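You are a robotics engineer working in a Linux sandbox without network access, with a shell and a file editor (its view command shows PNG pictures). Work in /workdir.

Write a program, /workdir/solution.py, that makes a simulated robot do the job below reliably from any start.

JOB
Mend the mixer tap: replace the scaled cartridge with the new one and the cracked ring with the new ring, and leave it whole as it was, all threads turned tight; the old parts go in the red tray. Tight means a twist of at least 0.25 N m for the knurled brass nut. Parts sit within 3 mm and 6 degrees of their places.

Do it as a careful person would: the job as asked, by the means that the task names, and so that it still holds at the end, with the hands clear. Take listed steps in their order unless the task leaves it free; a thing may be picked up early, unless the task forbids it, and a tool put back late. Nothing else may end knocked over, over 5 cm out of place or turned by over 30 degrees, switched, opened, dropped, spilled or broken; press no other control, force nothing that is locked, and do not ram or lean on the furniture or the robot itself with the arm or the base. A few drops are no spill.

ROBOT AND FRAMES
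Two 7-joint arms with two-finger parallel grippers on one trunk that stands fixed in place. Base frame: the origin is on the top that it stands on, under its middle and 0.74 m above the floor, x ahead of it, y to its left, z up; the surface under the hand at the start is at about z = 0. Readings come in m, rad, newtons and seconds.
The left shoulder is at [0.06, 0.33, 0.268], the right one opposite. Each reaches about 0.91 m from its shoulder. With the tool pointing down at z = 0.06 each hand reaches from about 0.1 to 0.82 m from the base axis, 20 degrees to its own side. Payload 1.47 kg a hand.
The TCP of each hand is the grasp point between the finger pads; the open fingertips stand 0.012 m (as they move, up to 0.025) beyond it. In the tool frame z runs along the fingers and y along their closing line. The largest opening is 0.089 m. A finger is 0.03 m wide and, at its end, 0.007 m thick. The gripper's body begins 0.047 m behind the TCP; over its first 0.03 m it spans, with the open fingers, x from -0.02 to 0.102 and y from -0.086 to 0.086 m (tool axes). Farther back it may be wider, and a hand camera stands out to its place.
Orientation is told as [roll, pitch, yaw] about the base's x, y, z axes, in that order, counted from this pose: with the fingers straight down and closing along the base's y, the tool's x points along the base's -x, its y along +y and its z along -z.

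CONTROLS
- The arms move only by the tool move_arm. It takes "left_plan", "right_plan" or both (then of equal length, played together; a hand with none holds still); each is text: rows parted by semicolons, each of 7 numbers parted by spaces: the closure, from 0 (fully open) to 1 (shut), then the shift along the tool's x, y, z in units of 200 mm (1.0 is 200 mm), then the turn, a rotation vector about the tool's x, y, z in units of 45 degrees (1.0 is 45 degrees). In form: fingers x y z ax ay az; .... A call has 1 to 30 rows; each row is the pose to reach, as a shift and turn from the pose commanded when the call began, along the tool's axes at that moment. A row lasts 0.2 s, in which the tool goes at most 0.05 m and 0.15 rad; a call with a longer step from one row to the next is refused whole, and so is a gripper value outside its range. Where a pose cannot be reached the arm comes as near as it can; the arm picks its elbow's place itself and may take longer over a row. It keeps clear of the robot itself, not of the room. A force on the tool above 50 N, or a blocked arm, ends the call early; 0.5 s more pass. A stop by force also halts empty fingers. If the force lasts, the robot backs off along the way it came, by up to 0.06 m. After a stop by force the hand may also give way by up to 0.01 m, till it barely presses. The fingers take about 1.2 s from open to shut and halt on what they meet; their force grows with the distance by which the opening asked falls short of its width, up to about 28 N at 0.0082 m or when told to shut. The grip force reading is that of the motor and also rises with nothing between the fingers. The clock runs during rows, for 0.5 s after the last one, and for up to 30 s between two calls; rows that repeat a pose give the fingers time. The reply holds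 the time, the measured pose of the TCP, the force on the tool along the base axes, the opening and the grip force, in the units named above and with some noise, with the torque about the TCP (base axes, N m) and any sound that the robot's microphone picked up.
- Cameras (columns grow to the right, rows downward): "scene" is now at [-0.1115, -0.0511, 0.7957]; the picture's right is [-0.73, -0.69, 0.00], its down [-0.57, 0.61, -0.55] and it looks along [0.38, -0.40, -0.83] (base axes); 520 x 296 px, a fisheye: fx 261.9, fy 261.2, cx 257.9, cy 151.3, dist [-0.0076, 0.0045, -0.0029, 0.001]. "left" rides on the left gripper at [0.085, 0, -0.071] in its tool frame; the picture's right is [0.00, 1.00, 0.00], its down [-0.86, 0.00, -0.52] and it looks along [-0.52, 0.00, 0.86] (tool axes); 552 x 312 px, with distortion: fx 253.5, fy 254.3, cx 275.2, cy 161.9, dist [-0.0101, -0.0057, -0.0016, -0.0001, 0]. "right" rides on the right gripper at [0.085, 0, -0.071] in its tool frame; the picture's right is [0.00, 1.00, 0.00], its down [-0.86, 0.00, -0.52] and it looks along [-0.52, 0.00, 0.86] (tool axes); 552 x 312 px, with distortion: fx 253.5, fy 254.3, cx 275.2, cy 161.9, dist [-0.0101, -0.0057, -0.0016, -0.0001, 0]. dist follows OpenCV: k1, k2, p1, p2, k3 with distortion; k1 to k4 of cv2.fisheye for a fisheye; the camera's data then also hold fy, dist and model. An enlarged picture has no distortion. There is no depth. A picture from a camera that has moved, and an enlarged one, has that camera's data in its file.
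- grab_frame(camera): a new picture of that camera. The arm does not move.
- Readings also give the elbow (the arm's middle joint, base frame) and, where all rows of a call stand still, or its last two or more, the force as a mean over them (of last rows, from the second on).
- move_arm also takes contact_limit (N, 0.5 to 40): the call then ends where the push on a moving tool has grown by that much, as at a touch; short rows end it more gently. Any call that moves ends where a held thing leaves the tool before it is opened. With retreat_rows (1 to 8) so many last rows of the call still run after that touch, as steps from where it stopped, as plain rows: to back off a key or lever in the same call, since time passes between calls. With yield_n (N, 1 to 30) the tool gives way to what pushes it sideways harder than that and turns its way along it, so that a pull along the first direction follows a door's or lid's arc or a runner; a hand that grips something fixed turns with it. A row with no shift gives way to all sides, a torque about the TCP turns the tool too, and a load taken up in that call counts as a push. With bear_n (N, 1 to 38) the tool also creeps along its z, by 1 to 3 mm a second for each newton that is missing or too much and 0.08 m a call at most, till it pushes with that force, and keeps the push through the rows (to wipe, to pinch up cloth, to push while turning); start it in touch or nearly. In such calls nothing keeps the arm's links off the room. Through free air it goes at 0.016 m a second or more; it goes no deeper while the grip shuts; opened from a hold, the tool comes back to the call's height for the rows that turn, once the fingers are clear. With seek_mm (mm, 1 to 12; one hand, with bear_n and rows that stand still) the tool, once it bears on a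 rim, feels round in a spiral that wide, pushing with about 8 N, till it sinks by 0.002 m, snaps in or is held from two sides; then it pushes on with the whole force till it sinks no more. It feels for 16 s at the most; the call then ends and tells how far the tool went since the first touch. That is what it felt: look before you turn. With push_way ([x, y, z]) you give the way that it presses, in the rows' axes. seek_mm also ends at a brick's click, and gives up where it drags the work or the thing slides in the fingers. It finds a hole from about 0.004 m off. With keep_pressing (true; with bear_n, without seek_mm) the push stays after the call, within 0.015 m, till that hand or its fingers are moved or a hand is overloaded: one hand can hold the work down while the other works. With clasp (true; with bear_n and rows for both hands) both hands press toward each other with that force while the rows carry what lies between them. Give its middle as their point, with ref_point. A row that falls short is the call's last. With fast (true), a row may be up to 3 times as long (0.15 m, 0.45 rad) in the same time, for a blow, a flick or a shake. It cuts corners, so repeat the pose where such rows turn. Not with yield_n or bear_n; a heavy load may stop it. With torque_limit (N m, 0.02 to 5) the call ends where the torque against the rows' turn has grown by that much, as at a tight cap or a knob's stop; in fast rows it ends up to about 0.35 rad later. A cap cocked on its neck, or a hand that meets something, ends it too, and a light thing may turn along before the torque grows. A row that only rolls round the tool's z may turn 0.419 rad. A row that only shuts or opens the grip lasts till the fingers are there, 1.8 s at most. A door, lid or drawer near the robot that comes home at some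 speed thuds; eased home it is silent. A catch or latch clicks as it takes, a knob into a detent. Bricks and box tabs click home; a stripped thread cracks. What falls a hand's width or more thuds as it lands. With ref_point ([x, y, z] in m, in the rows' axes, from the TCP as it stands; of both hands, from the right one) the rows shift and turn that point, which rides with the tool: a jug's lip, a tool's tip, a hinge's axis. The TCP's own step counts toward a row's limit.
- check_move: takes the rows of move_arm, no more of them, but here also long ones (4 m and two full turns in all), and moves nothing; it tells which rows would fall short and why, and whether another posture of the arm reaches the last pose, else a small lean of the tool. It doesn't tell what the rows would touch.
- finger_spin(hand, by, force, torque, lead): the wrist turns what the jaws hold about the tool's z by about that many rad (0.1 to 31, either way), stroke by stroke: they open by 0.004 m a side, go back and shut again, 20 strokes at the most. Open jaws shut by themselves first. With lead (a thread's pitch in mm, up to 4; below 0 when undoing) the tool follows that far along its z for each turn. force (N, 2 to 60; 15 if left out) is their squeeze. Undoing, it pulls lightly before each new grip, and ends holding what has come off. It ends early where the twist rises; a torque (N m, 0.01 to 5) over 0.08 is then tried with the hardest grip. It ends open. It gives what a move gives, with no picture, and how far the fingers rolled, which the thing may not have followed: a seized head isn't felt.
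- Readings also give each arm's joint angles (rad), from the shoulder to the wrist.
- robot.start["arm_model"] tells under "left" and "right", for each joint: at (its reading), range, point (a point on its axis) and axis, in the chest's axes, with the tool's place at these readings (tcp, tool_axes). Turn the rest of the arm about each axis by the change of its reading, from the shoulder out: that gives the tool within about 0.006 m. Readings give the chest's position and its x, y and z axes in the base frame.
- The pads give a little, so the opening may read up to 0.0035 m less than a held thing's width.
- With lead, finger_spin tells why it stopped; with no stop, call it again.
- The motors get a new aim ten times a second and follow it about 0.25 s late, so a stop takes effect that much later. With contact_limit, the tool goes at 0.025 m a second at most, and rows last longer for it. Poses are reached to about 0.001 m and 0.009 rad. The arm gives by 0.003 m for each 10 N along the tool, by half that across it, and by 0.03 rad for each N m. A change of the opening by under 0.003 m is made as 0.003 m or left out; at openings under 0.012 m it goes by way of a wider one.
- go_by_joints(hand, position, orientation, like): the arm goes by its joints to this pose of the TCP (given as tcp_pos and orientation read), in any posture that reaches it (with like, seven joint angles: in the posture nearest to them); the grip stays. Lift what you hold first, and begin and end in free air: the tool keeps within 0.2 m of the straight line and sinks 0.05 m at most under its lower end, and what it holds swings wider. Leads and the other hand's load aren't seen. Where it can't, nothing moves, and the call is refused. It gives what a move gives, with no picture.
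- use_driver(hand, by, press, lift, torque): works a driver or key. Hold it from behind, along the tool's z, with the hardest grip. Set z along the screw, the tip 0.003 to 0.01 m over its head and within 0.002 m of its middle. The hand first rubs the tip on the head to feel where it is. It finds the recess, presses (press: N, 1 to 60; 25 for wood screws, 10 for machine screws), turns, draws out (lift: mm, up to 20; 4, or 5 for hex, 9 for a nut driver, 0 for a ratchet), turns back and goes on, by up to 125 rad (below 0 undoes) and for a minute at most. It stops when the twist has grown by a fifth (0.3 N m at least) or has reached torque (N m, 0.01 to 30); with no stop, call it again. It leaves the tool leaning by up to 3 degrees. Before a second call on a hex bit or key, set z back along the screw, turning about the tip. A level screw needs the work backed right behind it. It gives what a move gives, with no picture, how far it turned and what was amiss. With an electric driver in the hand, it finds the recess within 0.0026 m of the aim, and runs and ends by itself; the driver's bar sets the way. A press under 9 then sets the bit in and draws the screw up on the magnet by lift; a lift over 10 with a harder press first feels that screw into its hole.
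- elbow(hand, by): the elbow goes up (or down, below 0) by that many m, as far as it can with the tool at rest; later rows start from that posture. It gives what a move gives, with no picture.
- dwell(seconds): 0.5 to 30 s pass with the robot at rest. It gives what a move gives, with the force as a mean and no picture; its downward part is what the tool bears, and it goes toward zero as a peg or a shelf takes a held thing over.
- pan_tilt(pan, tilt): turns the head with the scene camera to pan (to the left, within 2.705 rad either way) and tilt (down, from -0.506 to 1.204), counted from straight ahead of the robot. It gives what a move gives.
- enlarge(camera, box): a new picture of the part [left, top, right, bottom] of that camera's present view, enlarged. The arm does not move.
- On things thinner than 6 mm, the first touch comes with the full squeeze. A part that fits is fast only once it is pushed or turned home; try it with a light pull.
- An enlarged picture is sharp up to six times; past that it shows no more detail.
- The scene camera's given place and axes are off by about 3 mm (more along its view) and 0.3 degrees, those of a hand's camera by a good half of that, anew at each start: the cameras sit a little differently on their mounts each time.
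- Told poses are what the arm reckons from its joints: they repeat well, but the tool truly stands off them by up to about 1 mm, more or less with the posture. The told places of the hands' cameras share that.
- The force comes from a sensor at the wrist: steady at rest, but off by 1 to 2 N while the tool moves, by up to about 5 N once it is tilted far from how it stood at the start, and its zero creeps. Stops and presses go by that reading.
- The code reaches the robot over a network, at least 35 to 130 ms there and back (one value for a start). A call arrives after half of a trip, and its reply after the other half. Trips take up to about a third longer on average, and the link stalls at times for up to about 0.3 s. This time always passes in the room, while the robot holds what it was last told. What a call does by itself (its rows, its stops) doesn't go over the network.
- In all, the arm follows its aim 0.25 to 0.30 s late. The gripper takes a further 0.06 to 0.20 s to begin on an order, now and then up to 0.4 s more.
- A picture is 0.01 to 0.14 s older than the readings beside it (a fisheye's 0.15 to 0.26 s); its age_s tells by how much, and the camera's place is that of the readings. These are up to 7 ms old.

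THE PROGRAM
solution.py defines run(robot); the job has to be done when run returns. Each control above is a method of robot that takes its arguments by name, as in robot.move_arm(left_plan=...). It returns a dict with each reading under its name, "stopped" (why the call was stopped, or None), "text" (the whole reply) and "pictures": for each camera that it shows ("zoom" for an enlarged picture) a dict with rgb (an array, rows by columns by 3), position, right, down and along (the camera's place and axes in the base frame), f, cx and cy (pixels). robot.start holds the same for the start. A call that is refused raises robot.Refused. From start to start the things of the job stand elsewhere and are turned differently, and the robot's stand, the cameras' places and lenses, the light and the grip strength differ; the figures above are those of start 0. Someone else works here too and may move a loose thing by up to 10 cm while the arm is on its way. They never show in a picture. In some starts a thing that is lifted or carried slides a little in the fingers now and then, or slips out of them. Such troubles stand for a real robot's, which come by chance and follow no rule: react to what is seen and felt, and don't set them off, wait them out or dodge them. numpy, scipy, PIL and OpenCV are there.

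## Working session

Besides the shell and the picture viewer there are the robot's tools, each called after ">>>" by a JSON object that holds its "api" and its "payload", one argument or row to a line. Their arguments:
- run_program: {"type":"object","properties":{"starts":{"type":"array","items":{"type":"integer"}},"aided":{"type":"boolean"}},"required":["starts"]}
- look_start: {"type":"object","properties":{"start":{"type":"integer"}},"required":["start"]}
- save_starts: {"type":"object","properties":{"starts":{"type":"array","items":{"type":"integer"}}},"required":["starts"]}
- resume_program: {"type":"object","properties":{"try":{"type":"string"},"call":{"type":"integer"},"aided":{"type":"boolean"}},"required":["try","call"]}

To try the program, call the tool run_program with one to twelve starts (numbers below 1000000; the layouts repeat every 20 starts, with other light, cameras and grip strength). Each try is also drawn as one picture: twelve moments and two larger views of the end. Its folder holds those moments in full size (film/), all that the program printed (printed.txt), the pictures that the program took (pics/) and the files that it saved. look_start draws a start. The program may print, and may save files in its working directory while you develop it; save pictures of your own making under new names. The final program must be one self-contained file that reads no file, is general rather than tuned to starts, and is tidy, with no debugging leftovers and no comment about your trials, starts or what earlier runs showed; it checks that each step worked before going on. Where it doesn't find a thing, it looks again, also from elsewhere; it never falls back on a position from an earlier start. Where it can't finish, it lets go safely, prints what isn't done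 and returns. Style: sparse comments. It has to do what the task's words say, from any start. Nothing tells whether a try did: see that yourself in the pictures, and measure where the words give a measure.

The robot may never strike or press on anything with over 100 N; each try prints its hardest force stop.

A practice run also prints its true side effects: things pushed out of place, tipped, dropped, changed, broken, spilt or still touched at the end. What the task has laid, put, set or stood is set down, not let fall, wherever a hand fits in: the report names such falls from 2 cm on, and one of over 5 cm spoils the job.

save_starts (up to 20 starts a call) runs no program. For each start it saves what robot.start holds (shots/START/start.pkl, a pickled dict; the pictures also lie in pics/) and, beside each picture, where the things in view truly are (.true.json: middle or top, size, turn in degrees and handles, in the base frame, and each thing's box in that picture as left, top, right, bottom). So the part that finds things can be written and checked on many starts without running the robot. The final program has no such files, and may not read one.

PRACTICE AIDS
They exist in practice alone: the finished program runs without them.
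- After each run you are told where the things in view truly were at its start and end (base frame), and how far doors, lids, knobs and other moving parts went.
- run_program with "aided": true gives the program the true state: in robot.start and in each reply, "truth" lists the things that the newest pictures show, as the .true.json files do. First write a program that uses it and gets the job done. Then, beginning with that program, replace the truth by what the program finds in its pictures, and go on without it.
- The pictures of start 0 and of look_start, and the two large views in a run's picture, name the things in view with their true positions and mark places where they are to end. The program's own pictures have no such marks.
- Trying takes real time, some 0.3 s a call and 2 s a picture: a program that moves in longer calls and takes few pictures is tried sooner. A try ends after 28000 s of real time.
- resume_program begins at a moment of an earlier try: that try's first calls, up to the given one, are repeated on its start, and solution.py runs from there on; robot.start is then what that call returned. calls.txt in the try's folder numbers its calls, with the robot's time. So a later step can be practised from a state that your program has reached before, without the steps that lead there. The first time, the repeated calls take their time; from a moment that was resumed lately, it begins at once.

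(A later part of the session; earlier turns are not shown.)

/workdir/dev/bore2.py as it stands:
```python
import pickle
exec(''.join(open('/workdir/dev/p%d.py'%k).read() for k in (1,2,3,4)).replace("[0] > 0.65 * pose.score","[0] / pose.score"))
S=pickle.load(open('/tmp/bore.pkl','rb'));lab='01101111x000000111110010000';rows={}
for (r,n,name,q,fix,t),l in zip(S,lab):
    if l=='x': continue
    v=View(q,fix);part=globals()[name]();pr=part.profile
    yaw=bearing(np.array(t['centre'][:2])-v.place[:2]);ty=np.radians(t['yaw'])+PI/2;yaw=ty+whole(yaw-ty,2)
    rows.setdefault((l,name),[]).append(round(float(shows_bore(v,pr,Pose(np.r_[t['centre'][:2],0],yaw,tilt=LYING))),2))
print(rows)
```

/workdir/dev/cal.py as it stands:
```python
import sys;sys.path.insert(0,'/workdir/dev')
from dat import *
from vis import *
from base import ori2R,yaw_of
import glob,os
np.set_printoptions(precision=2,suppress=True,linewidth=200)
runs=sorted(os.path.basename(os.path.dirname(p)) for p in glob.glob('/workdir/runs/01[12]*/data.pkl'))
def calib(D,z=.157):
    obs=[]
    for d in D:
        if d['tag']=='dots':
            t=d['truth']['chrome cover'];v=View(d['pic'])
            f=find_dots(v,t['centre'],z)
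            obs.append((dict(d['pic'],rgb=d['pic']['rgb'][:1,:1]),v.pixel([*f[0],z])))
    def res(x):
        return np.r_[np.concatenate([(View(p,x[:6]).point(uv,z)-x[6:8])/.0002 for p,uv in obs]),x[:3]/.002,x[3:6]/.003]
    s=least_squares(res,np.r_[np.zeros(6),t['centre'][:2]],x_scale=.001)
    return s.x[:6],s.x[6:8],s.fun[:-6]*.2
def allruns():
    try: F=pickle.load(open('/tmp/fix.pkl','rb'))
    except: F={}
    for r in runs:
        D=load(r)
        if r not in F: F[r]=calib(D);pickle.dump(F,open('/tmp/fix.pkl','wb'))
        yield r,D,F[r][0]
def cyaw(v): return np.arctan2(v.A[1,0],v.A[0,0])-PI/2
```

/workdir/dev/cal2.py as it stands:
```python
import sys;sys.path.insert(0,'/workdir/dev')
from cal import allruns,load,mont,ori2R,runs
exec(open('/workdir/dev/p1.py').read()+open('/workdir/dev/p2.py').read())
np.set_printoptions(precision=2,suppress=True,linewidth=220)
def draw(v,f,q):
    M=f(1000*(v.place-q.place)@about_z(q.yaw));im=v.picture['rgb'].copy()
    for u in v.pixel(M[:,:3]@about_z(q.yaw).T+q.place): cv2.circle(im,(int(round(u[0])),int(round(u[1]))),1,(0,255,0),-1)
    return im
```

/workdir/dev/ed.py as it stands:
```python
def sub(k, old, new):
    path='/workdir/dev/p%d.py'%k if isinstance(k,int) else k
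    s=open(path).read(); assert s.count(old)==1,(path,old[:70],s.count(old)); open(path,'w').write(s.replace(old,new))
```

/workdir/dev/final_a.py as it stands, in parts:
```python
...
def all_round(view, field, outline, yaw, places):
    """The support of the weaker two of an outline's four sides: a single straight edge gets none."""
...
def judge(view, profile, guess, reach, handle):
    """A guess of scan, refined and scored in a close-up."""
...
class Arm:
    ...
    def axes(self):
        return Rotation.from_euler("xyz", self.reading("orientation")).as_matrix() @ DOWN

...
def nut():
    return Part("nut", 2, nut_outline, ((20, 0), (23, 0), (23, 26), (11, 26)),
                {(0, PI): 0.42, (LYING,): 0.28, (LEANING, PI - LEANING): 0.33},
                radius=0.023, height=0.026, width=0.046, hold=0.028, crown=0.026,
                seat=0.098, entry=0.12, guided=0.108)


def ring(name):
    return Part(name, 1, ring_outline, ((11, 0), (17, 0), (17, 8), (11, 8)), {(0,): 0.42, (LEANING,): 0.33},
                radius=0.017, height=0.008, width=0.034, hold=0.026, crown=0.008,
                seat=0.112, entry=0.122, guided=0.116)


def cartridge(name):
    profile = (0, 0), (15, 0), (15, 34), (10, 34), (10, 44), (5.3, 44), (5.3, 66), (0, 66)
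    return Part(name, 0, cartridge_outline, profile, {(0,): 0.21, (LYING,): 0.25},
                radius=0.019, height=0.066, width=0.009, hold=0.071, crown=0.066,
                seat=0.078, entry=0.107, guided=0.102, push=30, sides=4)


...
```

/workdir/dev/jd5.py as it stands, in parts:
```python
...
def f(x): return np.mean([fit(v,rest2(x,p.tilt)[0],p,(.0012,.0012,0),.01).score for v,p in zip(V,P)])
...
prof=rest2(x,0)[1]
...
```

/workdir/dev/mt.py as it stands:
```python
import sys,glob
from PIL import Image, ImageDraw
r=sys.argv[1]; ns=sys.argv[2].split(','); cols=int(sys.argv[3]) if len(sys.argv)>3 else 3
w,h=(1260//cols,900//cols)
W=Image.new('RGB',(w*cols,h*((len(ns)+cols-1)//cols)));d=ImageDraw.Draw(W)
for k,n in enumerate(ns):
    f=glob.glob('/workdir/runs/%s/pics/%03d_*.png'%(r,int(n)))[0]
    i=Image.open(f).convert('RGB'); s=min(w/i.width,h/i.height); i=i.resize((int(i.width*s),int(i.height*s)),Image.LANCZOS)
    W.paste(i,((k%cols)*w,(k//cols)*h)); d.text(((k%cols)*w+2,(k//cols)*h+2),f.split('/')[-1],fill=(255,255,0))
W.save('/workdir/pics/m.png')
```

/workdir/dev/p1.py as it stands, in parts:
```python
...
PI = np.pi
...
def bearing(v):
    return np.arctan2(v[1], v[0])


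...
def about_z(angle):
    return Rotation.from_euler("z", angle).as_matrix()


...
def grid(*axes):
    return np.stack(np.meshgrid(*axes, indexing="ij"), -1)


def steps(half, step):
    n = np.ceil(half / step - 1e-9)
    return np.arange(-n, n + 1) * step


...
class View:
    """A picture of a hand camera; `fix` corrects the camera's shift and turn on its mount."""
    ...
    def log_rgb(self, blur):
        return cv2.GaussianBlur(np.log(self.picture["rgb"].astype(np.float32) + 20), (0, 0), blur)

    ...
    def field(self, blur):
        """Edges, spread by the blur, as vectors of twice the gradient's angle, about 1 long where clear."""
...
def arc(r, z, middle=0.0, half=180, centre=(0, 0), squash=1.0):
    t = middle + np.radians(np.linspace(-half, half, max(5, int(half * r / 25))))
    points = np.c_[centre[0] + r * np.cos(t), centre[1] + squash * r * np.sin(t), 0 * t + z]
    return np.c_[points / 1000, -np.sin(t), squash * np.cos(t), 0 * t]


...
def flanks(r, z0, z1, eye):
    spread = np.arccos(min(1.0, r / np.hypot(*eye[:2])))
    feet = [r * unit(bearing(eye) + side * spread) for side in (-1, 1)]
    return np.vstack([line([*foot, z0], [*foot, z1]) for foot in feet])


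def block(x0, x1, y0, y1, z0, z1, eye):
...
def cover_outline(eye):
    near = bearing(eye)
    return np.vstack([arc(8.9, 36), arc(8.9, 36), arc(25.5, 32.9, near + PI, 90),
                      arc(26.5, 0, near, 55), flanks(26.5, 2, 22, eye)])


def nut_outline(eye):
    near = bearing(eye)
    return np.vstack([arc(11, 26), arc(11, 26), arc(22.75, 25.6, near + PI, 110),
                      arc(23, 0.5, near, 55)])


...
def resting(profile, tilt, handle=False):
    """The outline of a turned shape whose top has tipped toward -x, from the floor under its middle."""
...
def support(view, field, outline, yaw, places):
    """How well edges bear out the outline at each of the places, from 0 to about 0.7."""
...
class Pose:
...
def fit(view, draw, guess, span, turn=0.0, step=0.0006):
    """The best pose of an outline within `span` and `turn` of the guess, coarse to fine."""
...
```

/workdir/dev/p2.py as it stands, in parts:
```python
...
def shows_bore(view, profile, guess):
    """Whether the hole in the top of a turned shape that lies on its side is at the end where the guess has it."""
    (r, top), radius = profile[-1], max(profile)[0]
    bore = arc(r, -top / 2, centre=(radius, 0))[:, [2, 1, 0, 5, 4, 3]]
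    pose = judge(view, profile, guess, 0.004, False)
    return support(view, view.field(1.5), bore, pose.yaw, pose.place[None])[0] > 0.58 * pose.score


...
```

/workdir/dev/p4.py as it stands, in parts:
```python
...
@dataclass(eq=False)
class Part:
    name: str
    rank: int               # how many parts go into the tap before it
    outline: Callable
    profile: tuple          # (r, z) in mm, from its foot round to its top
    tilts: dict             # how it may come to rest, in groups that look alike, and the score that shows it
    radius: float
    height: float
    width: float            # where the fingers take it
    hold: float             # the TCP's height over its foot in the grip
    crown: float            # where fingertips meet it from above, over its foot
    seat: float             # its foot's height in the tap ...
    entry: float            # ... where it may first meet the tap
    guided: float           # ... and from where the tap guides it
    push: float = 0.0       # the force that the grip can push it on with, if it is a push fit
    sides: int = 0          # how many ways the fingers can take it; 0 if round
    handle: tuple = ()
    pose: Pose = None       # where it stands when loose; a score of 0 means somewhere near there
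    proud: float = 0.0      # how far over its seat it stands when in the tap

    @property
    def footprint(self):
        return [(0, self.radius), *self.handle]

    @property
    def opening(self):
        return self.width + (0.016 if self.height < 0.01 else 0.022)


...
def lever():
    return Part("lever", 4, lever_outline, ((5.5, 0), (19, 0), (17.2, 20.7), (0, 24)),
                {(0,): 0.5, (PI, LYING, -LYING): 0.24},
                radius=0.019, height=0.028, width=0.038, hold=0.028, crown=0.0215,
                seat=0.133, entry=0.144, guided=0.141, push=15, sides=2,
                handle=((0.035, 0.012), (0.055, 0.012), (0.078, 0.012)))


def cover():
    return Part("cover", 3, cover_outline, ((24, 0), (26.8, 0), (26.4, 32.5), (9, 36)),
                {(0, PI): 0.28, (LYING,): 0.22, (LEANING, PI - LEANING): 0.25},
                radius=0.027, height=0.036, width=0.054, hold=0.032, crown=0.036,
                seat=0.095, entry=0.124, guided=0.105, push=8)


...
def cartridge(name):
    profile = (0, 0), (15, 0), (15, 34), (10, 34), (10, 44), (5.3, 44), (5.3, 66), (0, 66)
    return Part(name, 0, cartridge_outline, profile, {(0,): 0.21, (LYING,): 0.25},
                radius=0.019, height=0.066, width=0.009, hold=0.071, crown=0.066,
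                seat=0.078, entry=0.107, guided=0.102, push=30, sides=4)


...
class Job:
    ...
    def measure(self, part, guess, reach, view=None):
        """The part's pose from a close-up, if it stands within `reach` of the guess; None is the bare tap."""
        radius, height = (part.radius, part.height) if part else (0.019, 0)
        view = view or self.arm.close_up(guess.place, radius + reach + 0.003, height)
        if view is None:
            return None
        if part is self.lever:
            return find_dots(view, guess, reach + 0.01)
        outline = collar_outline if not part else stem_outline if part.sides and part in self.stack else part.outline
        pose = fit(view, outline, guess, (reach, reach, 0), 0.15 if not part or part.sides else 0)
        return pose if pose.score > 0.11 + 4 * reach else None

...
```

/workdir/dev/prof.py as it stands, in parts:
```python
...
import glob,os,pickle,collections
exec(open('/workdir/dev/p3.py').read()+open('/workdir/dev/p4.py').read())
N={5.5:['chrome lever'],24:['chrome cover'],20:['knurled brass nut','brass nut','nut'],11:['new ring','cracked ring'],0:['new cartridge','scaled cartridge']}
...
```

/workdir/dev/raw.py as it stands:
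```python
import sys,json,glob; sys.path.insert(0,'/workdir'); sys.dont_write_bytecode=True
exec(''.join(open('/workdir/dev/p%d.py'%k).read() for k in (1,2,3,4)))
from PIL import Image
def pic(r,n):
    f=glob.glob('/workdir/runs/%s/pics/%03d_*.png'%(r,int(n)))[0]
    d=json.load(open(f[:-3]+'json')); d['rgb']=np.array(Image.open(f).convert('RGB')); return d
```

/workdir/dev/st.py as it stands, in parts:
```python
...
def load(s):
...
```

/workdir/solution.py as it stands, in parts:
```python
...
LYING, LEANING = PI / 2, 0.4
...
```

```bash
cd /workdir; cat > dev/prof2.py <<'EOF'
from prof import *
k=float(sys.argv[1]); prof=[list(map(float,p)) for p in {20:nut(),11:ring('r'),0:cartridge('c')}[k].profile]
S=[s for s in S if s['k']==k]
for s in S: s['v']=View(dict(s['pic'],rgb=cv2.imdecode(s['pic']['rgb'],1)),s['fix'])
def report(prof):
    print(prof)
    for s in S:
        j=s['j']; s['p']=judge(s['v'],prof,Pose(j[1],j[2],0,j[3]),0.002,False)
    for t in (0,1.57,3.14):
        g=lambda f:np.percentile([s['p'].score for s in S if f(s) and round(s['j'][3],2)==t] or [0],[0,10,50,90,100])
        print('  ',t,'true',g(lambda s:s['ok'])[:3],'near',g(lambda s:not s['ok'] and s['near'])[2:],'far',g(lambda s:not s['near'])[2:])
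report(prof)
T=[s for s in S if s['ok']]
for s in T: s['F']=s['v'].field(1.2)
D=grid([-.0003,0,.0003],[-.0003,0,.0003],[0]).reshape(-1,3)
def score(prof):
    o=collections.defaultdict(list)
    for s in T:
        p=s['p']; o[round(p.tilt,2)].append(all_round(s['v'],s['F'],resting(prof,p.tilt)(1000*(s['v'].place-p.place)@about_z(p.yaw)),p.yaw,p.place+D).max())
    return np.mean([np.mean(v) for v in o.values() if len(v)>5])
best=score(prof)
for it in range(2):
  for i in range(len(prof)):
    for c in (0,1):
        if prof[i][c]==0 or (c==1 and i==len(prof)-1): continue
        for d in (0.3,-0.3):
            while True:
                prof[i][c]=round(prof[i][c]+d,2); s=score(prof) if prof[i][1]<=prof[-1][1] else 0
                if s>best+0.001: best=s
                else: prof[i][c]=round(prof[i][c]-d,2); break
report(prof)
EOF
cd dev; (python3 prof2.py 20 > /tmp/a20.txt; python3 prof2.py 11 > /tmp/a11.txt) & python3 prof2.py 0 > /tmp/a0.txt; wait; cat /tmp/a20.txt /tmp/a11.txt /tmp/a0.txt
```

```text
[[20.0, 0.0], [23.0, 0.0], [23.0, 26.0], [11.0, 26.0]]
   0 true [0.57 0.61 0.7 ] near [0.48 0.67 0.69] far [0.19 0.23 0.23]
   1.57 true [0.22 0.36 0.57] near [0.32 0.44 0.57] far [0.18 0.21 0.22]
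   3.14 true [0.35 0.45 0.56] near [0.38 0.58 0.72] far [0.19 0.2  0.22]
[[20.6, 0.0], [23.0, 0.0], [22.7, 25.7], [10.7, 26.0]]
   0 true [0.65 0.69 0.74] near [0.37 0.6  0.64] far [0.19 0.23 0.25]
   1.57 true [0.24 0.43 0.62] near [0.36 0.45 0.59] far [0.17 0.19 0.19]
   3.14 true [0.39 0.48 0.58] near [0.41 0.6  0.73] far [0.18 0.19 0.2 ]
[[11.0, 0.0], [17.0, 0.0], [17.0, 8.0], [11.0, 8.0]]
   0 true [0.32 0.57 0.63] near [0.55 0.57 0.57] far [0.24 0.3  0.35]
   1.57 true [0. 0. 0.] near [0. 0. 0.] far [0. 0. 0.]
   3.14 true [0. 0. 0.] near [0. 0. 0.] far [0. 0. 0.]
[[11.0, 0.0], [16.7, 0.0], [17.0, 7.7], [10.7, 8.0]]
   0 true [0.34 0.64 0.7 ] near [0.65 0.67 0.67] far [0.28 0.35 0.4 ]
   1.57 true [0. 0. 0.] near [0. 0. 0.] far [0. 0. 0.]
   3.14 true [0. 0. 0.] near [0. 0. 0.] far [0. 0. 0.]
[[0.0, 0.0], [15.0, 0.0], [15.0, 34.0], [10.0, 34.0], [10.0, 44.0], [5.3, 44.0], [5.3, 66.0], [0.0, 66.0]]
   0 true [0.19 0.26 0.31] near [0.23 0.24 0.24] far [0.18 0.2  0.27]
   1.57 true [0.15 0.17 0.38] near [0.24 0.29 0.34] far [0.19 0.2  0.2 ]
   3.14 true [0. 0. 0.] near [0. 0. 0.] far [0. 0. 0.]
[[0.0, 0.0], [14.4, 0.0], [14.7, 34.0], [10.0, 34.3], [10.0, 43.7], [5.9, 44.0], [5.3, 66.0], [0.0, 66.0]]
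   0 true [0.2  0.27 0.32] near [0.22 0.22 0.22] far [0.15 0.22 0.25]
   1.57 true [0.18 0.26 0.41] near [0.26 0.34 0.39] far [0.16 0.17 0.17]
   3.14 true [0. 0. 0.] near [0. 0. 0.] far [0. 0. 0.]
```

```bash
cd /workdir; sed -i 's/0.65 \* pose.score/0.58 * pose.score/' dev/bore2.py; python3 dev/bore2.py; python3 - <<'EOF'
import sys; sys.path.insert(0,'dev')
from ed import sub
sub(4,'((24, 0), (26.8, 0), (26.4, 32.5), (9, 36))','((24.4, 0), (26.5, 0), (26.4, 31.2), (8.9, 36))')
EOF
python3 dev/bore2.py;  ls runs/041_start78/pics | grep png | tr '\n' ' ' | sed 's/.png//g; s/_zoom//g' | cut -c1-1500
```

```text
{('0', 'cover'): [-0.23, -0.13, -0.18, 0.08], ('1', 'cover'): [0.76, 1.14, 0.65, 1.05, 1.01, 1.1, 1.92], ('0', 'nut'): [0.0, 0.17, 0.06, -0.04, -0.03, 0.07, 0.25, 0.51, 0.41, 0.38], ('1', 'nut'): [1.0, 0.9, 0.95, 0.81, 1.0]}
{('0', 'cover'): [0.01, -0.42, 0.23, 0.42], ('1', 'cover'): [0.69, 0.92, 0.59, 0.98, 1.14, 1.27, 1.62], ('0', 'nut'): [0.0, 0.17, 0.06, -0.04, -0.03, 0.07, 0.25, 0.51, 0.41, 0.38], ('1', 'nut'): [1.0, 0.9, 0.95, 0.81, 1.0]}
000_left 000_right 000_scene 006_left 007 008 009 013_right 014 015 018_left 019 021_right 028 032 035 039 043 048_left 049 050 051 055 058_left 059 060 061 065 069 074 078 090 095 099 103 111 116 121 124 168 173 180 183 186 190 193 196 201 209_right 211 216 218_right 221 224 239_right 241 246 248_right 251_right 257 260 265 266 271 294 299 305 306 318 324 329 330 339 369 373 378 379 383 398_left 401 404 410 411 415 418 419 426 436 440 444_left 447 450 456_left 457 459_left 460 461 463 464 465 466 467 468 469 472 489_left 490 492_left 493 494 495 496 497 499 500 501 502 505 523_left 524 526_left 527 528 529 530 531 532 533 534 535 539 548_left 549 552 555_left 558 563 568 569 587 
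```

```bash
cd /workdir; sed -i 's/> 0.58 \* pose.score/> 0.55 * pose.score/' dev/p2.py; python3 dev/mt.py 041_start78 398,401,404,410,411,415,418,419,426,436,440,444,447,450,456,459,472,489,523,548 4
```

```text
(no output)
```

View /workdir/pics/m.png

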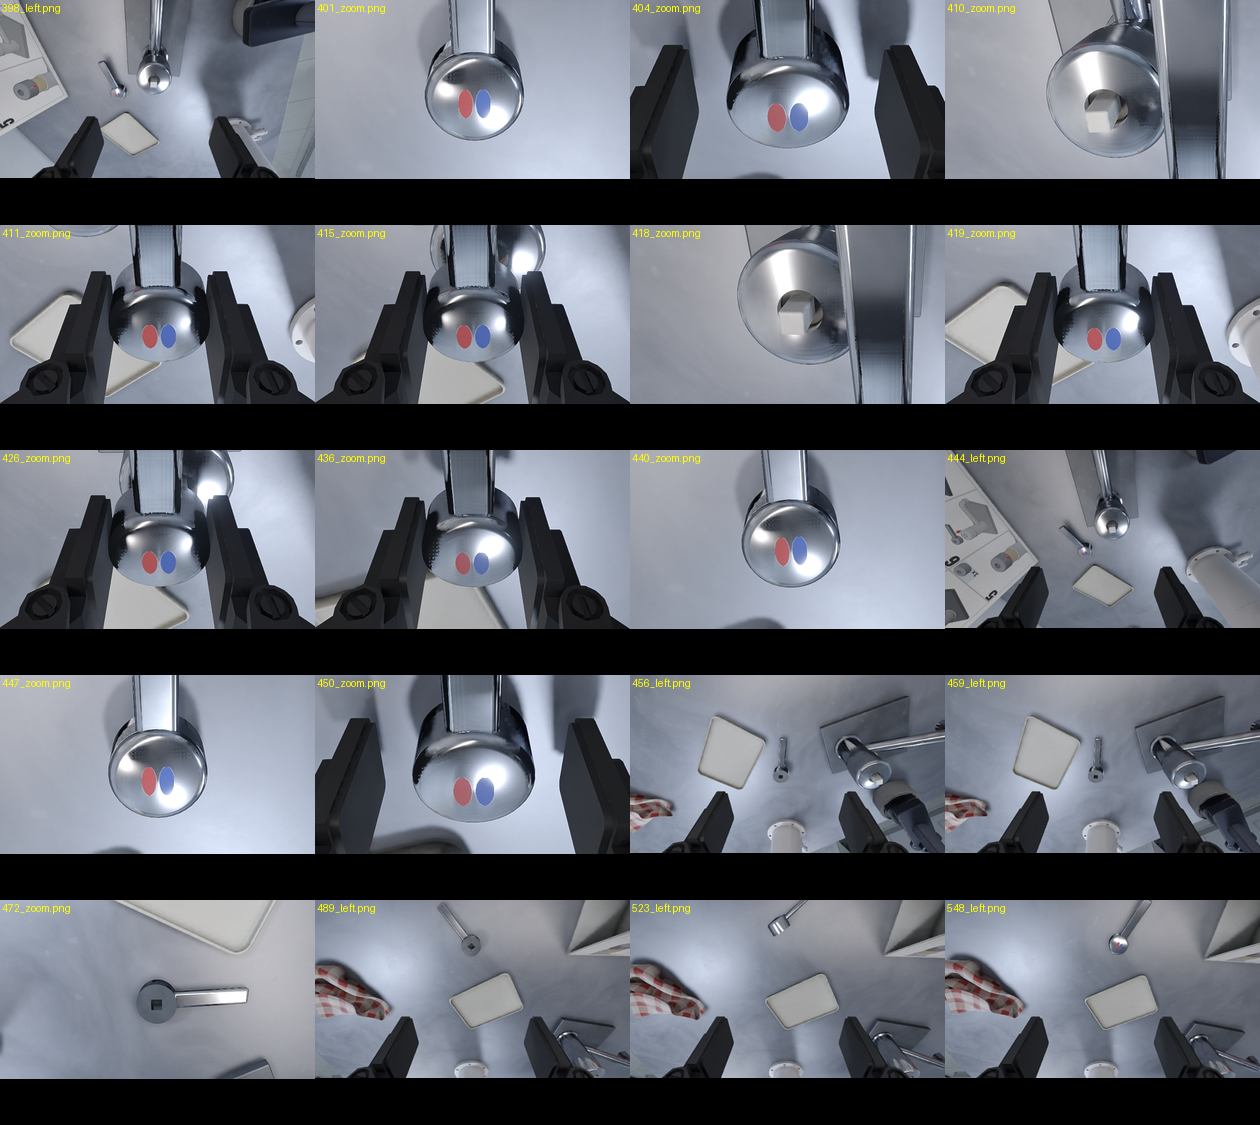

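```bash
cd /workdir; awk '$2>660 && $2<780' runs/041_start78/calls.txt | awk '{printf "%s:%s:%s ", $1,$2,substr($4,1,4)}'; grep -v -E "s (move_arm|enlarge|grab_frame|finger_spin|elbow)$" runs/041_start78/calls.txt | head
```

```text
343:661.0:move 344:664.3:move 345:665.7:move 346:666.8:move 347:667.8:move 348:668.9:move 349:670.3:move 350:672.0:move 351:672.1:grab 352:674.2:move 353:675.8:move 354:676.0:enla 355:677.4:move 356:680.1:move 357:680.2:enla 358:682.4:move 359:684.5:move 360:686.3:move 361:687.6:move 362:687.7:enla 363:687.9:enla 364:689.7:move 365:690.7:move 366:692.0:move 367:692.1:enla 368:709.8:move 369:711.6:move 370:711.7:enla 371:711.9:enla 372:713.1:move 373:714.3:move 374:715.6:move 375:716.6:move 376:717.7:move 377:719.1:move 378:719.2:enla 379:736.8:move 380:737.6:move 381:738.5:move 382:739.4:move 383:740.2:move 384:741.1:move 385:743.0:move 386:745.2:move 387:745.3:enla 388:748.1:move 389:749.6:move 390:751.0:move 391:751.1:enla 392:752.2:move 393:753.8:move 394:755.3:move 395:755.4:grab 396:757.7:move 397:759.5:move 398:759.7:enla 399:761.1:move 400:763.8:move 401:763.9:enla 402:765.6:move 403:767.9:move 404:769.5:move 405:771.6:move 406:772.8:move 407:773.0:grab 408:773.8:enla 409:775.1:move 410:775.2:grab 411:775.5:enla 412:776.8:enla 413:778.0:enla 
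```

```bash
cd /workdir; python3 - <<'EOF'
exec(open('/workdir/dev/raw.py').read())
np.set_printoptions(precision=4,suppress=True)
def old(eye):
    return np.vstack([arc(9, 36), arc(9, 36), arc(27, 0, bearing(eye), 55), flanks(27, 2, 22, eye)])
for n in (410,418,568):
    d=pic('041_start78',n); v=View(d)
    for f in (old,cover_outline):
      for reach in (0.002,0.015):
        p=fit(v,f,Pose(np.r_[0.219,0.029,0.095]),(reach,reach,0))
        print(n,f.__name__,reach,p.place,round(p.score,3))
for n in (415,426):
    print(View(pic('041_start78',n)).place)
    v=View(pic('041_start78',n)); 
    print(v.place+v.axes@np.array([0,0.085*0.86-0.071*0.52,0.085*.52+0.071*.86]))
for n in (117,363):
    v=View(pic('041_start79',n)); p=fit(v,cover_outline,Pose(np.r_[0.2735,0.1635,0]),(0.012,0.012,0)); print(n,p.place,p.score)
EOF
```

```text
410 old 0.002 [0.2221 0.0306 0.095 ] 0.168
410 old 0.015 [0.2304 0.0373 0.095 ] 0.23
410 cover_outline 0.002 [0.2189 0.0291 0.095 ] 0.192
410 cover_outline 0.015 [0.2189 0.0291 0.095 ] 0.192
418 old 0.002 [0.2196 0.0292 0.095 ] 0.098
418 old 0.015 [0.2288 0.0325 0.095 ] 0.199
418 cover_outline 0.002 [0.2193 0.0291 0.095 ] 0.159
418 cover_outline 0.015 [0.2293 0.0353 0.095 ] 0.148
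568 old 0.002 [0.2195 0.0294 0.095 ] 0.225
568 old 0.015 [0.2307 0.0373 0.095 ] 0.231
568 cover_outline 0.002 [0.2192 0.0291 0.095 ] 0.259
568 cover_outline 0.015 [0.2192 0.0291 0.095 ] 0.259
[ 0.1992 -0.0456  0.2418]
[0.2279 0.035  0.1706]
[ 0.2009 -0.0502  0.2415]
[0.2283 0.0308 0.1703]
117 [0.266  0.1683 0.    ] 0.23176510030620529
363 [0.2733 0.161  0.    ] 0.2517630880196277
```

```bash
cd /workdir; cat > dev/fld.py <<'EOF'
import sys;sys.path.insert(0,'/workdir/dev')
from cal2 import *
import glob,os,pickle,collections
def make(k,e):
    class V(View):
        def field(self, blur):
            if self._edges is None:
                image = self.log_rgb(1.1)
                gx, gy = cv2.Sobel(image, -1, 1, 0), cv2.Sobel(image, -1, 0, 1)
                xx, yy, xy = (gx * gx).sum(2), (gy * gy).sum(2), (gx * gy).sum(2)
                power = xx + yy
                ridge = (power / (cv2.dilate(power, np.ones((3, 3))) + 1e-9)) ** 1.5
                sheen = cv2.morphologyEx(power, cv2.MORPH_OPEN, np.ones((k,k))) if k else 0
                weight = ridge / (power + 6 * np.median(power) + e*sheen + 1e-4)
                self._edges = np.dstack([xx - yy, 2 * xy]) * weight[..., None]
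            return 1.25 * blur * cv2.GaussianBlur(self._edges, (0, 0), blur)
    return V
def margin(v,f,p,y):
    t=fit(v,f,Pose(p,y),(0.0012,0.0012,0))
    P=t.place+grid(steps(0.016,0.0006),steps(0.016,0.0006),[0]).reshape(-1,3); P=P[np.linalg.norm(P-t.place,axis=1)>0.005]
    px=v.f[0]/np.linalg.norm(p-v.place); F=v.field(max(.7,.5*.0006*px)); O=f(1000*(v.place-p)@about_z(y))
    s=support(v,F,O,y,P); s0=support(v,F,O,y,t.place[None])[0]
    return t.score,s0/s.max(),fit(v,f,Pose(P[s.argmax()],y),(0.0006,0.0006,0)).score
if __name__=='__main__':
  R=collections.defaultdict(list)
  for r in sorted(glob.glob('/workdir/runs/%s_*'%sys.argv[1])):
    D=load(os.path.basename(r)); seen=set()
    for d in D:
        if d.get('fits') and d['tag'] not in seen and ('measure' in d['tag'] or 'reach_round' in d['tag']):
            n,p,y,s=d['fits'][0]
            if n=='lever_outline' or s<0.13: continue
            seen.add(d['tag'])
            R[(n[:6],'round' if 'reach_round' in d['tag'] or 'tighten' in d['tag'] else 'tap' if 'sight_tap' in d['tag'] else 'table')].append([margin(make(*a)(d['pic'],d['fix']),globals()[n],p,y) for a in ((0,0),(7,4),(9,8))])
  pickle.dump(dict(R),open('/tmp/fld%s.pkl'%sys.argv[1],'wb'))
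EOF
(python3 dev/fld.py 037 & python3 dev/fld.py 038; wait); cat > /tmp/rep.py <<'EOF'
import pickle,numpy as np
np.set_printoptions(precision=2,suppress=True,linewidth=200)
A,B=[pickle.load(open('/tmp/fld%s.pkl'%k,'rb')) for k in('037','038')]
for k in sorted(A):
    a=np.array(A[k]+B.get(k,[])); print(*k,len(a),'mean',a[:,:,0].mean(0),'min',a[:,:,0].min(0),'ratio min',a[:,:,1].min(0),'med',np.median(a[:,:,1],0),'false max',a[:,:,2].max(0))
EOF
python3 /tmp/rep.py
```

```text
cartri round 23 mean [0.31 0.25 0.24] min [0.27 0.21 0.21] ratio min [1.6  1.9  1.95] med [2.1  2.54 2.7 ] false max [0.2  0.13 0.13]
cartri table 46 mean [0.31 0.25 0.25] min [0.25 0.2  0.21] ratio min [1.4  1.73 1.68] med [1.99 2.29 2.33] false max [0.26 0.17 0.17]
collar tap 22 mean [0.44 0.35 0.35] min [0.29 0.19 0.19] ratio min [1.33 1.09 1.13] med [1.7  2.29 2.35] false max [0.44 0.36 0.35]
cover_ round 46 mean [0.32 0.3  0.3 ] min [0.17 0.15 0.16] ratio min [1.32 2.03 2.15] med [2.88 4.25 4.22] false max [0.18 0.09 0.09]
cover_ table 46 mean [0.48 0.45 0.45] min [0.37 0.35 0.36] ratio min [1.59 2.69 2.98] med [2.84 4.01 3.99] false max [0.27 0.15 0.15]
cover_ tap 46 mean [0.31 0.27 0.27] min [0.22 0.2  0.2 ] ratio min [1.31 1.75 1.75] med [2.09 2.45 2.4 ] false max [0.27 0.16 0.16]
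nut_ou round 68 mean [0.37 0.33 0.34] min [0.22 0.19 0.2 ] ratio min [2.54 2.91 2.92] med [3.87 4.56 4.66] false max [0.12 0.09 0.09]
nut_ou table 45 mean [0.5  0.46 0.47] min [0.43 0.39 0.4 ] ratio min [2.19 4.01 4.5 ] med [4.12 5.65 5.61] false max [0.19 0.1  0.1 ]
nut_ou tap 46 mean [0.43 0.34 0.34] min [0.36 0.27 0.27] ratio min [1.62 2.42 2.51] med [3.29 3.5  3.43] false max [0.23 0.12 0.11]
ring_o round 45 mean [0.28 0.24 0.24] min [0.15 0.13 0.13] ratio min [1.54 2.05 2.13] med [2.46 2.72 2.76] false max [0.18 0.13 0.12]
ring_o table 45 mean [0.45 0.36 0.37] min [0.32 0.25 0.26] ratio min [1.49 2.44 2.63] med [2.   2.91 3.13] false max [0.26 0.12 0.11]
ring_o tap 45 mean [0.36 0.31 0.31] min [0.26 0.2  0.2 ] ratio min [1.77 2.23 2.26] med [2.33 2.74 2.88] false max [0.2  0.12 0.12]
stem_o round 23 mean [0.24 0.19 0.19] min [0.17 0.13 0.12] ratio min [1.16 1.17 1.08] med [1.48 1.85 1.86] false max [0.21 0.13 0.13]
stem_o tap 45 mean [0.25 0.2  0.19] min [0.17 0.12 0.11] ratio min [1.23 1.13 1.03] med [1.68 1.98 1.98] false max [0.19 0.13 0.13]
```

```bash
cd /workdir; sed -i 's/for a in ((0,0),(7,4),(9,8))/for a in ((0,0),(13,4),(19,8))/' dev/fld.py; (python3 dev/fld.py 037 & python3 dev/fld.py 038; wait); python3 /tmp/rep.py; cat > /tmp/t78.py <<'EOF'
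import sys; sys.path.insert(0,'/workdir/dev')
from fld import *
import json
from PIL import Image
def pic(r,n):
    f=glob.glob('/workdir/runs/%s/pics/%03d_*.png'%(r,int(n)))[0]
    d=json.load(open(f[:-3]+'json')); d['rgb']=np.array(Image.open(f).convert('RGB')); return d
for r,n,p in [('041_start78',n,[0.219,0.029,0.095]) for n in (410,418,568)]+[('041_start79',n,[0.2734,0.1643,-0.003]) for n in (117,363)]:
    print(n,np.array([margin(make(*a)(pic(r,n)),cover_outline,np.array(p),0) for a in ((0,0),(9,8),(13,4),(19,8))]).T.ravel())
EOF
python3 /tmp/t78.py
```

```text
cartri round 23 mean [0.31 0.29 0.29] min [0.27 0.25 0.25] ratio min [1.6  1.72 1.69] med [2.1  2.35 2.32] false max [0.2  0.17 0.17]
cartri table 46 mean [0.31 0.29 0.29] min [0.25 0.24 0.24] ratio min [1.4  1.51 1.47] med [1.99 2.15 2.12] false max [0.26 0.22 0.22]
collar tap 22 mean [0.44 0.42 0.42] min [0.29 0.27 0.27] ratio min [1.33 1.28 1.27] med [1.7  1.93 1.85] false max [0.44 0.42 0.43]
cover_ round 46 mean [0.32 0.31 0.32] min [0.17 0.17 0.17] ratio min [1.32 2.25 2.17] med [2.88 3.62 3.61] false max [0.18 0.1  0.12]
cover_ table 46 mean [0.48 0.47 0.47] min [0.37 0.37 0.37] ratio min [1.59 2.37 2.25] med [2.84 3.46 3.4 ] false max [0.27 0.17 0.19]
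cover_ tap 46 mean [0.31 0.3  0.3 ] min [0.22 0.21 0.22] ratio min [1.31 1.55 1.61] med [2.09 2.26 2.26] false max [0.27 0.2  0.19]
nut_ou round 68 mean [0.37 0.36 0.36] min [0.22 0.22 0.22] ratio min [2.54 2.81 2.78] med [3.87 4.28 4.09] false max [0.12 0.11 0.11]
nut_ou table 45 mean [0.5 0.5 0.5] min [0.43 0.42 0.42] ratio min [2.19 3.43 3.53] med [4.12 4.76 4.75] false max [0.19 0.13 0.13]
nut_ou tap 46 mean [0.43 0.41 0.42] min [0.36 0.34 0.35] ratio min [1.62 2.32 2.37] med [3.29 3.48 3.51] false max [0.23 0.15 0.15]
ring_o round 45 mean [0.28 0.27 0.27] min [0.15 0.14 0.15] ratio min [1.54 1.85 1.86] med [2.46 2.55 2.55] false max [0.18 0.15 0.16]
ring_o table 45 mean [0.45 0.43 0.44] min [0.32 0.31 0.31] ratio min [1.49 2.09 1.95] med [2.   2.5  2.46] false max [0.26 0.19 0.19]
ring_o tap 45 mean [0.36 0.35 0.36] min [0.26 0.24 0.25] ratio min [1.77 1.95 1.91] med [2.33 2.6  2.5 ] false max [0.2  0.16 0.16]
stem_o round 23 mean [0.24 0.23 0.23] min [0.17 0.16 0.16] ratio min [1.16 1.29 1.21] med [1.48 1.58 1.54] false max [0.21 0.19 0.2 ]
stem_o tap 45 mean [0.25 0.23 0.24] min [0.17 0.16 0.16] ratio min [1.23 1.18 1.21] med [1.68 1.75 1.74] false max [0.19 0.17 0.18]
410 [0.19 0.18 0.19 0.2  1.14 1.38 1.27 1.29 0.17 0.13 0.15 0.15]
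418 [0.16 0.16 0.17 0.18 0.92 1.5  1.22 1.21 0.15 0.11 0.13 0.13]
568 [0.26 0.21 0.25 0.25 1.53 1.85 1.66 1.64 0.17 0.11 0.15 0.15]
117 [0.36 0.32 0.34 0.35 1.45 3.31 2.89 2.85 0.23 0.09 0.12 0.12]
363 [0.4  0.35 0.39 0.39 1.69 4.11 3.28 3.16 0.24 0.09 0.12 0.12]
```

```bash
cd /workdir; python3 - <<'EOF'
import sys; sys.path.insert(0,'dev')
from ed import sub
sub(1,'''            weight = ridge / (power + 6 * np.median(power) + 1e-4)
''','''            sheen = cv2.morphologyEx(power, cv2.MORPH_OPEN, np.ones((15, 15)))
            weight = ridge / (power + 6 * (np.median(power) + sheen) + 1e-4)
''')
EOF
cat > /tmp/t79.py <<'EOF'
exec(open('/tmp/t78.py').read().split('for r,n,p')[0])
S=[(View(s['pic'],s['fix']),s['fit'][1],s['fit'][2],s['tag']) for s in pickle.load(open('/tmp/cov.pkl','rb')) if 'sight_tap' in s['tag'] or 'put_aside/pick/reach' in s['tag']]
S+=[(View(pic('041_start78',n)),np.array([0.219,0.029,0.095]),np.radians(-109),'78') for n in (410,418,568)]
def a(e): return np.vstack([cover_outline(e),block(-4.5,4.5,-4.5,4.5,36,48.8,e)])
def b(e): return np.vstack([arc(8.9,36),arc(25.5,32.9,bearing(e)+PI,90),flanks(26.5,2,26,e),flanks(26.5,2,26,e),block(-4.5,4.5,-4.5,4.5,36,48.8,e)])
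def c(e): return np.vstack([arc(8.9,36),arc(25.5,32.9,bearing(e)+PI,90),flanks(26.5,2,26,e),flanks(26.5,2,26,e)])
for tag in sorted({s[3] for s in S}):
    A=np.array([[margin(v,f,p,y) for f in (cover_outline,a,b,c)] for v,p,y,t in S if t==tag])
    print(tag[:28],'mean',A[:,:,0].mean(0),'min',A[:,:,0].min(0),'ratio min',A[:,:,1].min(0),'med',np.median(A[:,:,1],0),'false max',A[:,:,2].max(0))
EOF
python3 /tmp/t79.py
```

```text
78 mean [0.2  0.2  0.21 0.24] min [0.17 0.17 0.18 0.2 ] ratio min [1.26 1.81 1.35 0.94] med [1.29 2.02 1.63 1.1 ] false max [0.15 0.1  0.14 0.2 ]
fit_on/offer/sight_tap/measu mean [0.27 0.27 0.31 0.35] min [0.21 0.2  0.24 0.28] ratio min [1.74 2.3  1.86 1.4 ] med [2.26 3.14 2.45 1.9 ] false max [0.19 0.14 0.19 0.25]
put_aside/pick/reach_round:c mean [0.26 0.24 0.28 0.31] min [0.17 0.16 0.19 0.23] ratio min [2.24 3.03 1.91 1.61] med [3.48 4.41 2.92 2.4 ] false max [0.1  0.11 0.15 0.18]
put_aside/pick/sight_tap/mea mean [0.32 0.3  0.34 0.38] min [0.25 0.22 0.23 0.27] ratio min [1.57 2.12 1.99 1.62] med [2.24 2.92 2.47 2.05] false max [0.19 0.14 0.19 0.23]
```

```bash
cd /workdir; python3 - <<'EOF'
import sys; sys.path.insert(0,'dev')
from ed import sub
sub(1,'''def nut_outline(eye):''','''def cover_and_stem_outline(eye):
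    return np.vstack([cover_outline(eye), block(-4.5, 4.5, -4.5, 4.5, 36, 48.8, eye)])


def nut_outline(eye):''')
sub(4,'''    handle: tuple = ()
''','''    handle: tuple = ()
    fitted: Callable = None  # its outline in the tap, if that differs
''')
sub(4,'guided=0.105, push=8)','guided=0.105, push=8, fitted=cover_and_stem_outline)')
sub(4,'push=30, sides=4)','push=30, sides=4, fitted=stem_outline)')
sub(4,'''        outline = collar_outline if not part else stem_outline if part.sides and part in self.stack else part.outline
''','''        outline = collar_outline if not part else part.fitted if part.fitted and part in self.stack else part.outline
''')
s=open('dev/p4.py').read()
import re
a=s.index('class Part:'); b=s.index('    @property',a)
blk=re.sub(r'^(    \S.*?) +# ',lambda m:m.group(1).ljust(29)+'# ',s[a:b],flags=re.M)
open('dev/p4.py','w').write(s[:a]+blk+s[b:]); print(blk)
EOF
python3 dev/bore2.py 2>&1 | tail -1 | cut -c1-100; sed -i 's/0.58 \* pose.score/0.55 * pose.score/' dev/bore2.py; python3 dev/bore2.py; cat > dev/prof3.py <<'EOF'
from prof import *
P={20:nut(),11:ring('r'),0:cartridge('c'),24:cover(),5.5:lever()}
for k,part in P.items():
    T=[s for s in S if s['k']==k]
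    for s in T:
        j=s['j']; s['p']=judge(View(dict(s['pic'],rgb=cv2.imdecode(s['pic']['rgb'],1)),s['fix']),part.profile,Pose(j[1],j[2],0,j[3]),0.001,False)
    for t in (0,1.57,3.14):
        g=lambda f,w:np.percentile([s['p'].score if w else s['j'][4] for s in T if f(s) and round(abs(s['j'][3]),2)==t] or [0],[0,10,50,90,100])
        ok=(lambda s:s['ok']) if k!=5.5 else (lambda s:s['near'])
        print(part.name,t,'true',g(ok,0)[:3],g(ok,1)[:3],'far',g(lambda s:not s['near'],0)[3:],g(lambda s:not s['near'],1)[3:])
EOF
cd dev; python3 prof3.py
```

```text
class Part:
    name: str
    rank: int                # how many parts go into the tap before it
    outline: Callable
    profile: tuple           # (r, z) in mm, from its foot round to its top
    tilts: dict              # how it may come to rest, in groups that look alike, and the score that shows it
    radius: float
    height: float
    width: float             # where the fingers take it
    hold: float              # the TCP's height over its foot in the grip
    crown: float             # where fingertips meet it from above, over its foot
    seat: float              # its foot's height in the tap ...
    entry: float             # ... where it may first meet the tap
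    guided: float            # ... and from where the tap guides it
    push: float = 0.0        # the force that the grip can push it on with, if it is a push fit
    sides: int = 0           # how many ways the fingers can take it; 0 if round
    handle: tuple = ()
    fitted: Callable = None  # its outline in the tap, if that differs
    pose: Pose = None        # where it stands when loose; a score of 0 means somewhere near there
    proud: float = 0.0       # how far over its seat it stands when in the tap


{('0', 'cover'): [0.0, 0.0, 0.0, 0.0], ('1', 'cover'): [1.0, 1.0, 1.0, 1.0, 1.0, 1.0, 1.0], ('0', 'n
{('0', 'cover'): [-0.02, -0.18, 0.19, 0.26], ('1', 'cover'): [0.79, 0.9, 0.6, 0.97, 1.14, 1.28, 1.68], ('0', 'nut'): [0.01, 0.18, 0.08, -0.03, -0.08, 0.07, 0.19, 0.49, 0.4, 0.36], ('1', 'nut'): [1.04, 0.92, 1.05, 0.85, 1.09]}
nut 0 true [0.57 0.61 0.7 ] [0.54 0.56 0.64] far [0.23 0.23] [0.18 0.19]
nut 1.57 true [0.21 0.36 0.57] [0.19 0.28 0.52] far [0.21 0.22] [0.17 0.17]
nut 3.14 true [0.35 0.45 0.56] [0.34 0.4  0.54] far [0.2  0.22] [0.17 0.19]
r 0 true [0.32 0.57 0.63] [0.31 0.56 0.61] far [0.3  0.35] [0.27 0.3 ]
r 1.57 true [0. 0. 0.] [0. 0. 0.] far [0. 0.] [0. 0.]
r 3.14 true [0. 0. 0.] [0. 0. 0.] far [0. 0.] [0. 0.]
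c 0 true [0.19 0.26 0.31] [0.19 0.23 0.28] far [0.21 0.27] [0.2  0.26]
c 1.57 true [0.15 0.17 0.38] [0.16 0.17 0.35] far [0.2 0.2] [0.18 0.18]
c 3.14 true [0. 0. 0.] [0. 0. 0.] far [0. 0.] [0. 0.]
cover 0 true [0.15 0.23 0.37] [0.24 0.49 0.56] far [0.33 0.35] [0.3  0.33]
cover 1.57 true [0.06 0.22 0.31] [0.13 0.24 0.35] far [0.21 0.22] [0.2  0.22]
cover 3.14 true [0.22 0.39 0.44] [0.32 0.44 0.47] far [0.53 0.53] [0.55 0.55]
lever 0 true [0. 0. 0.] [0. 0. 0.] far [0. 0.] [0. 0.]
lever 1.57 true [0.17 0.18 0.26] [0.06 0.19 0.29] far [0.37 0.44] [0.24 0.29]
lever 3.14 true [0.17 0.19 0.32] [0.08 0.13 0.3 ] far [0.41 0.45] [0.29 0.35]
```

```bash
cd /workdir; python3 - <<'EOF'
import sys; sys.path.insert(0,'dev')
from ed import sub
sub(4,'{(0,): 0.21, (LYING,): 0.25}','{(0,): 0.2, (LYING,): 0.23}')
sub(4,'{(0, PI): 0.42, (LYING,): 0.28,','{(0, PI): 0.4, (LYING,): 0.26,')
EOF
dev/fin; cp solution.py dev/final_b.py
```

```text
1607 solution.py
```

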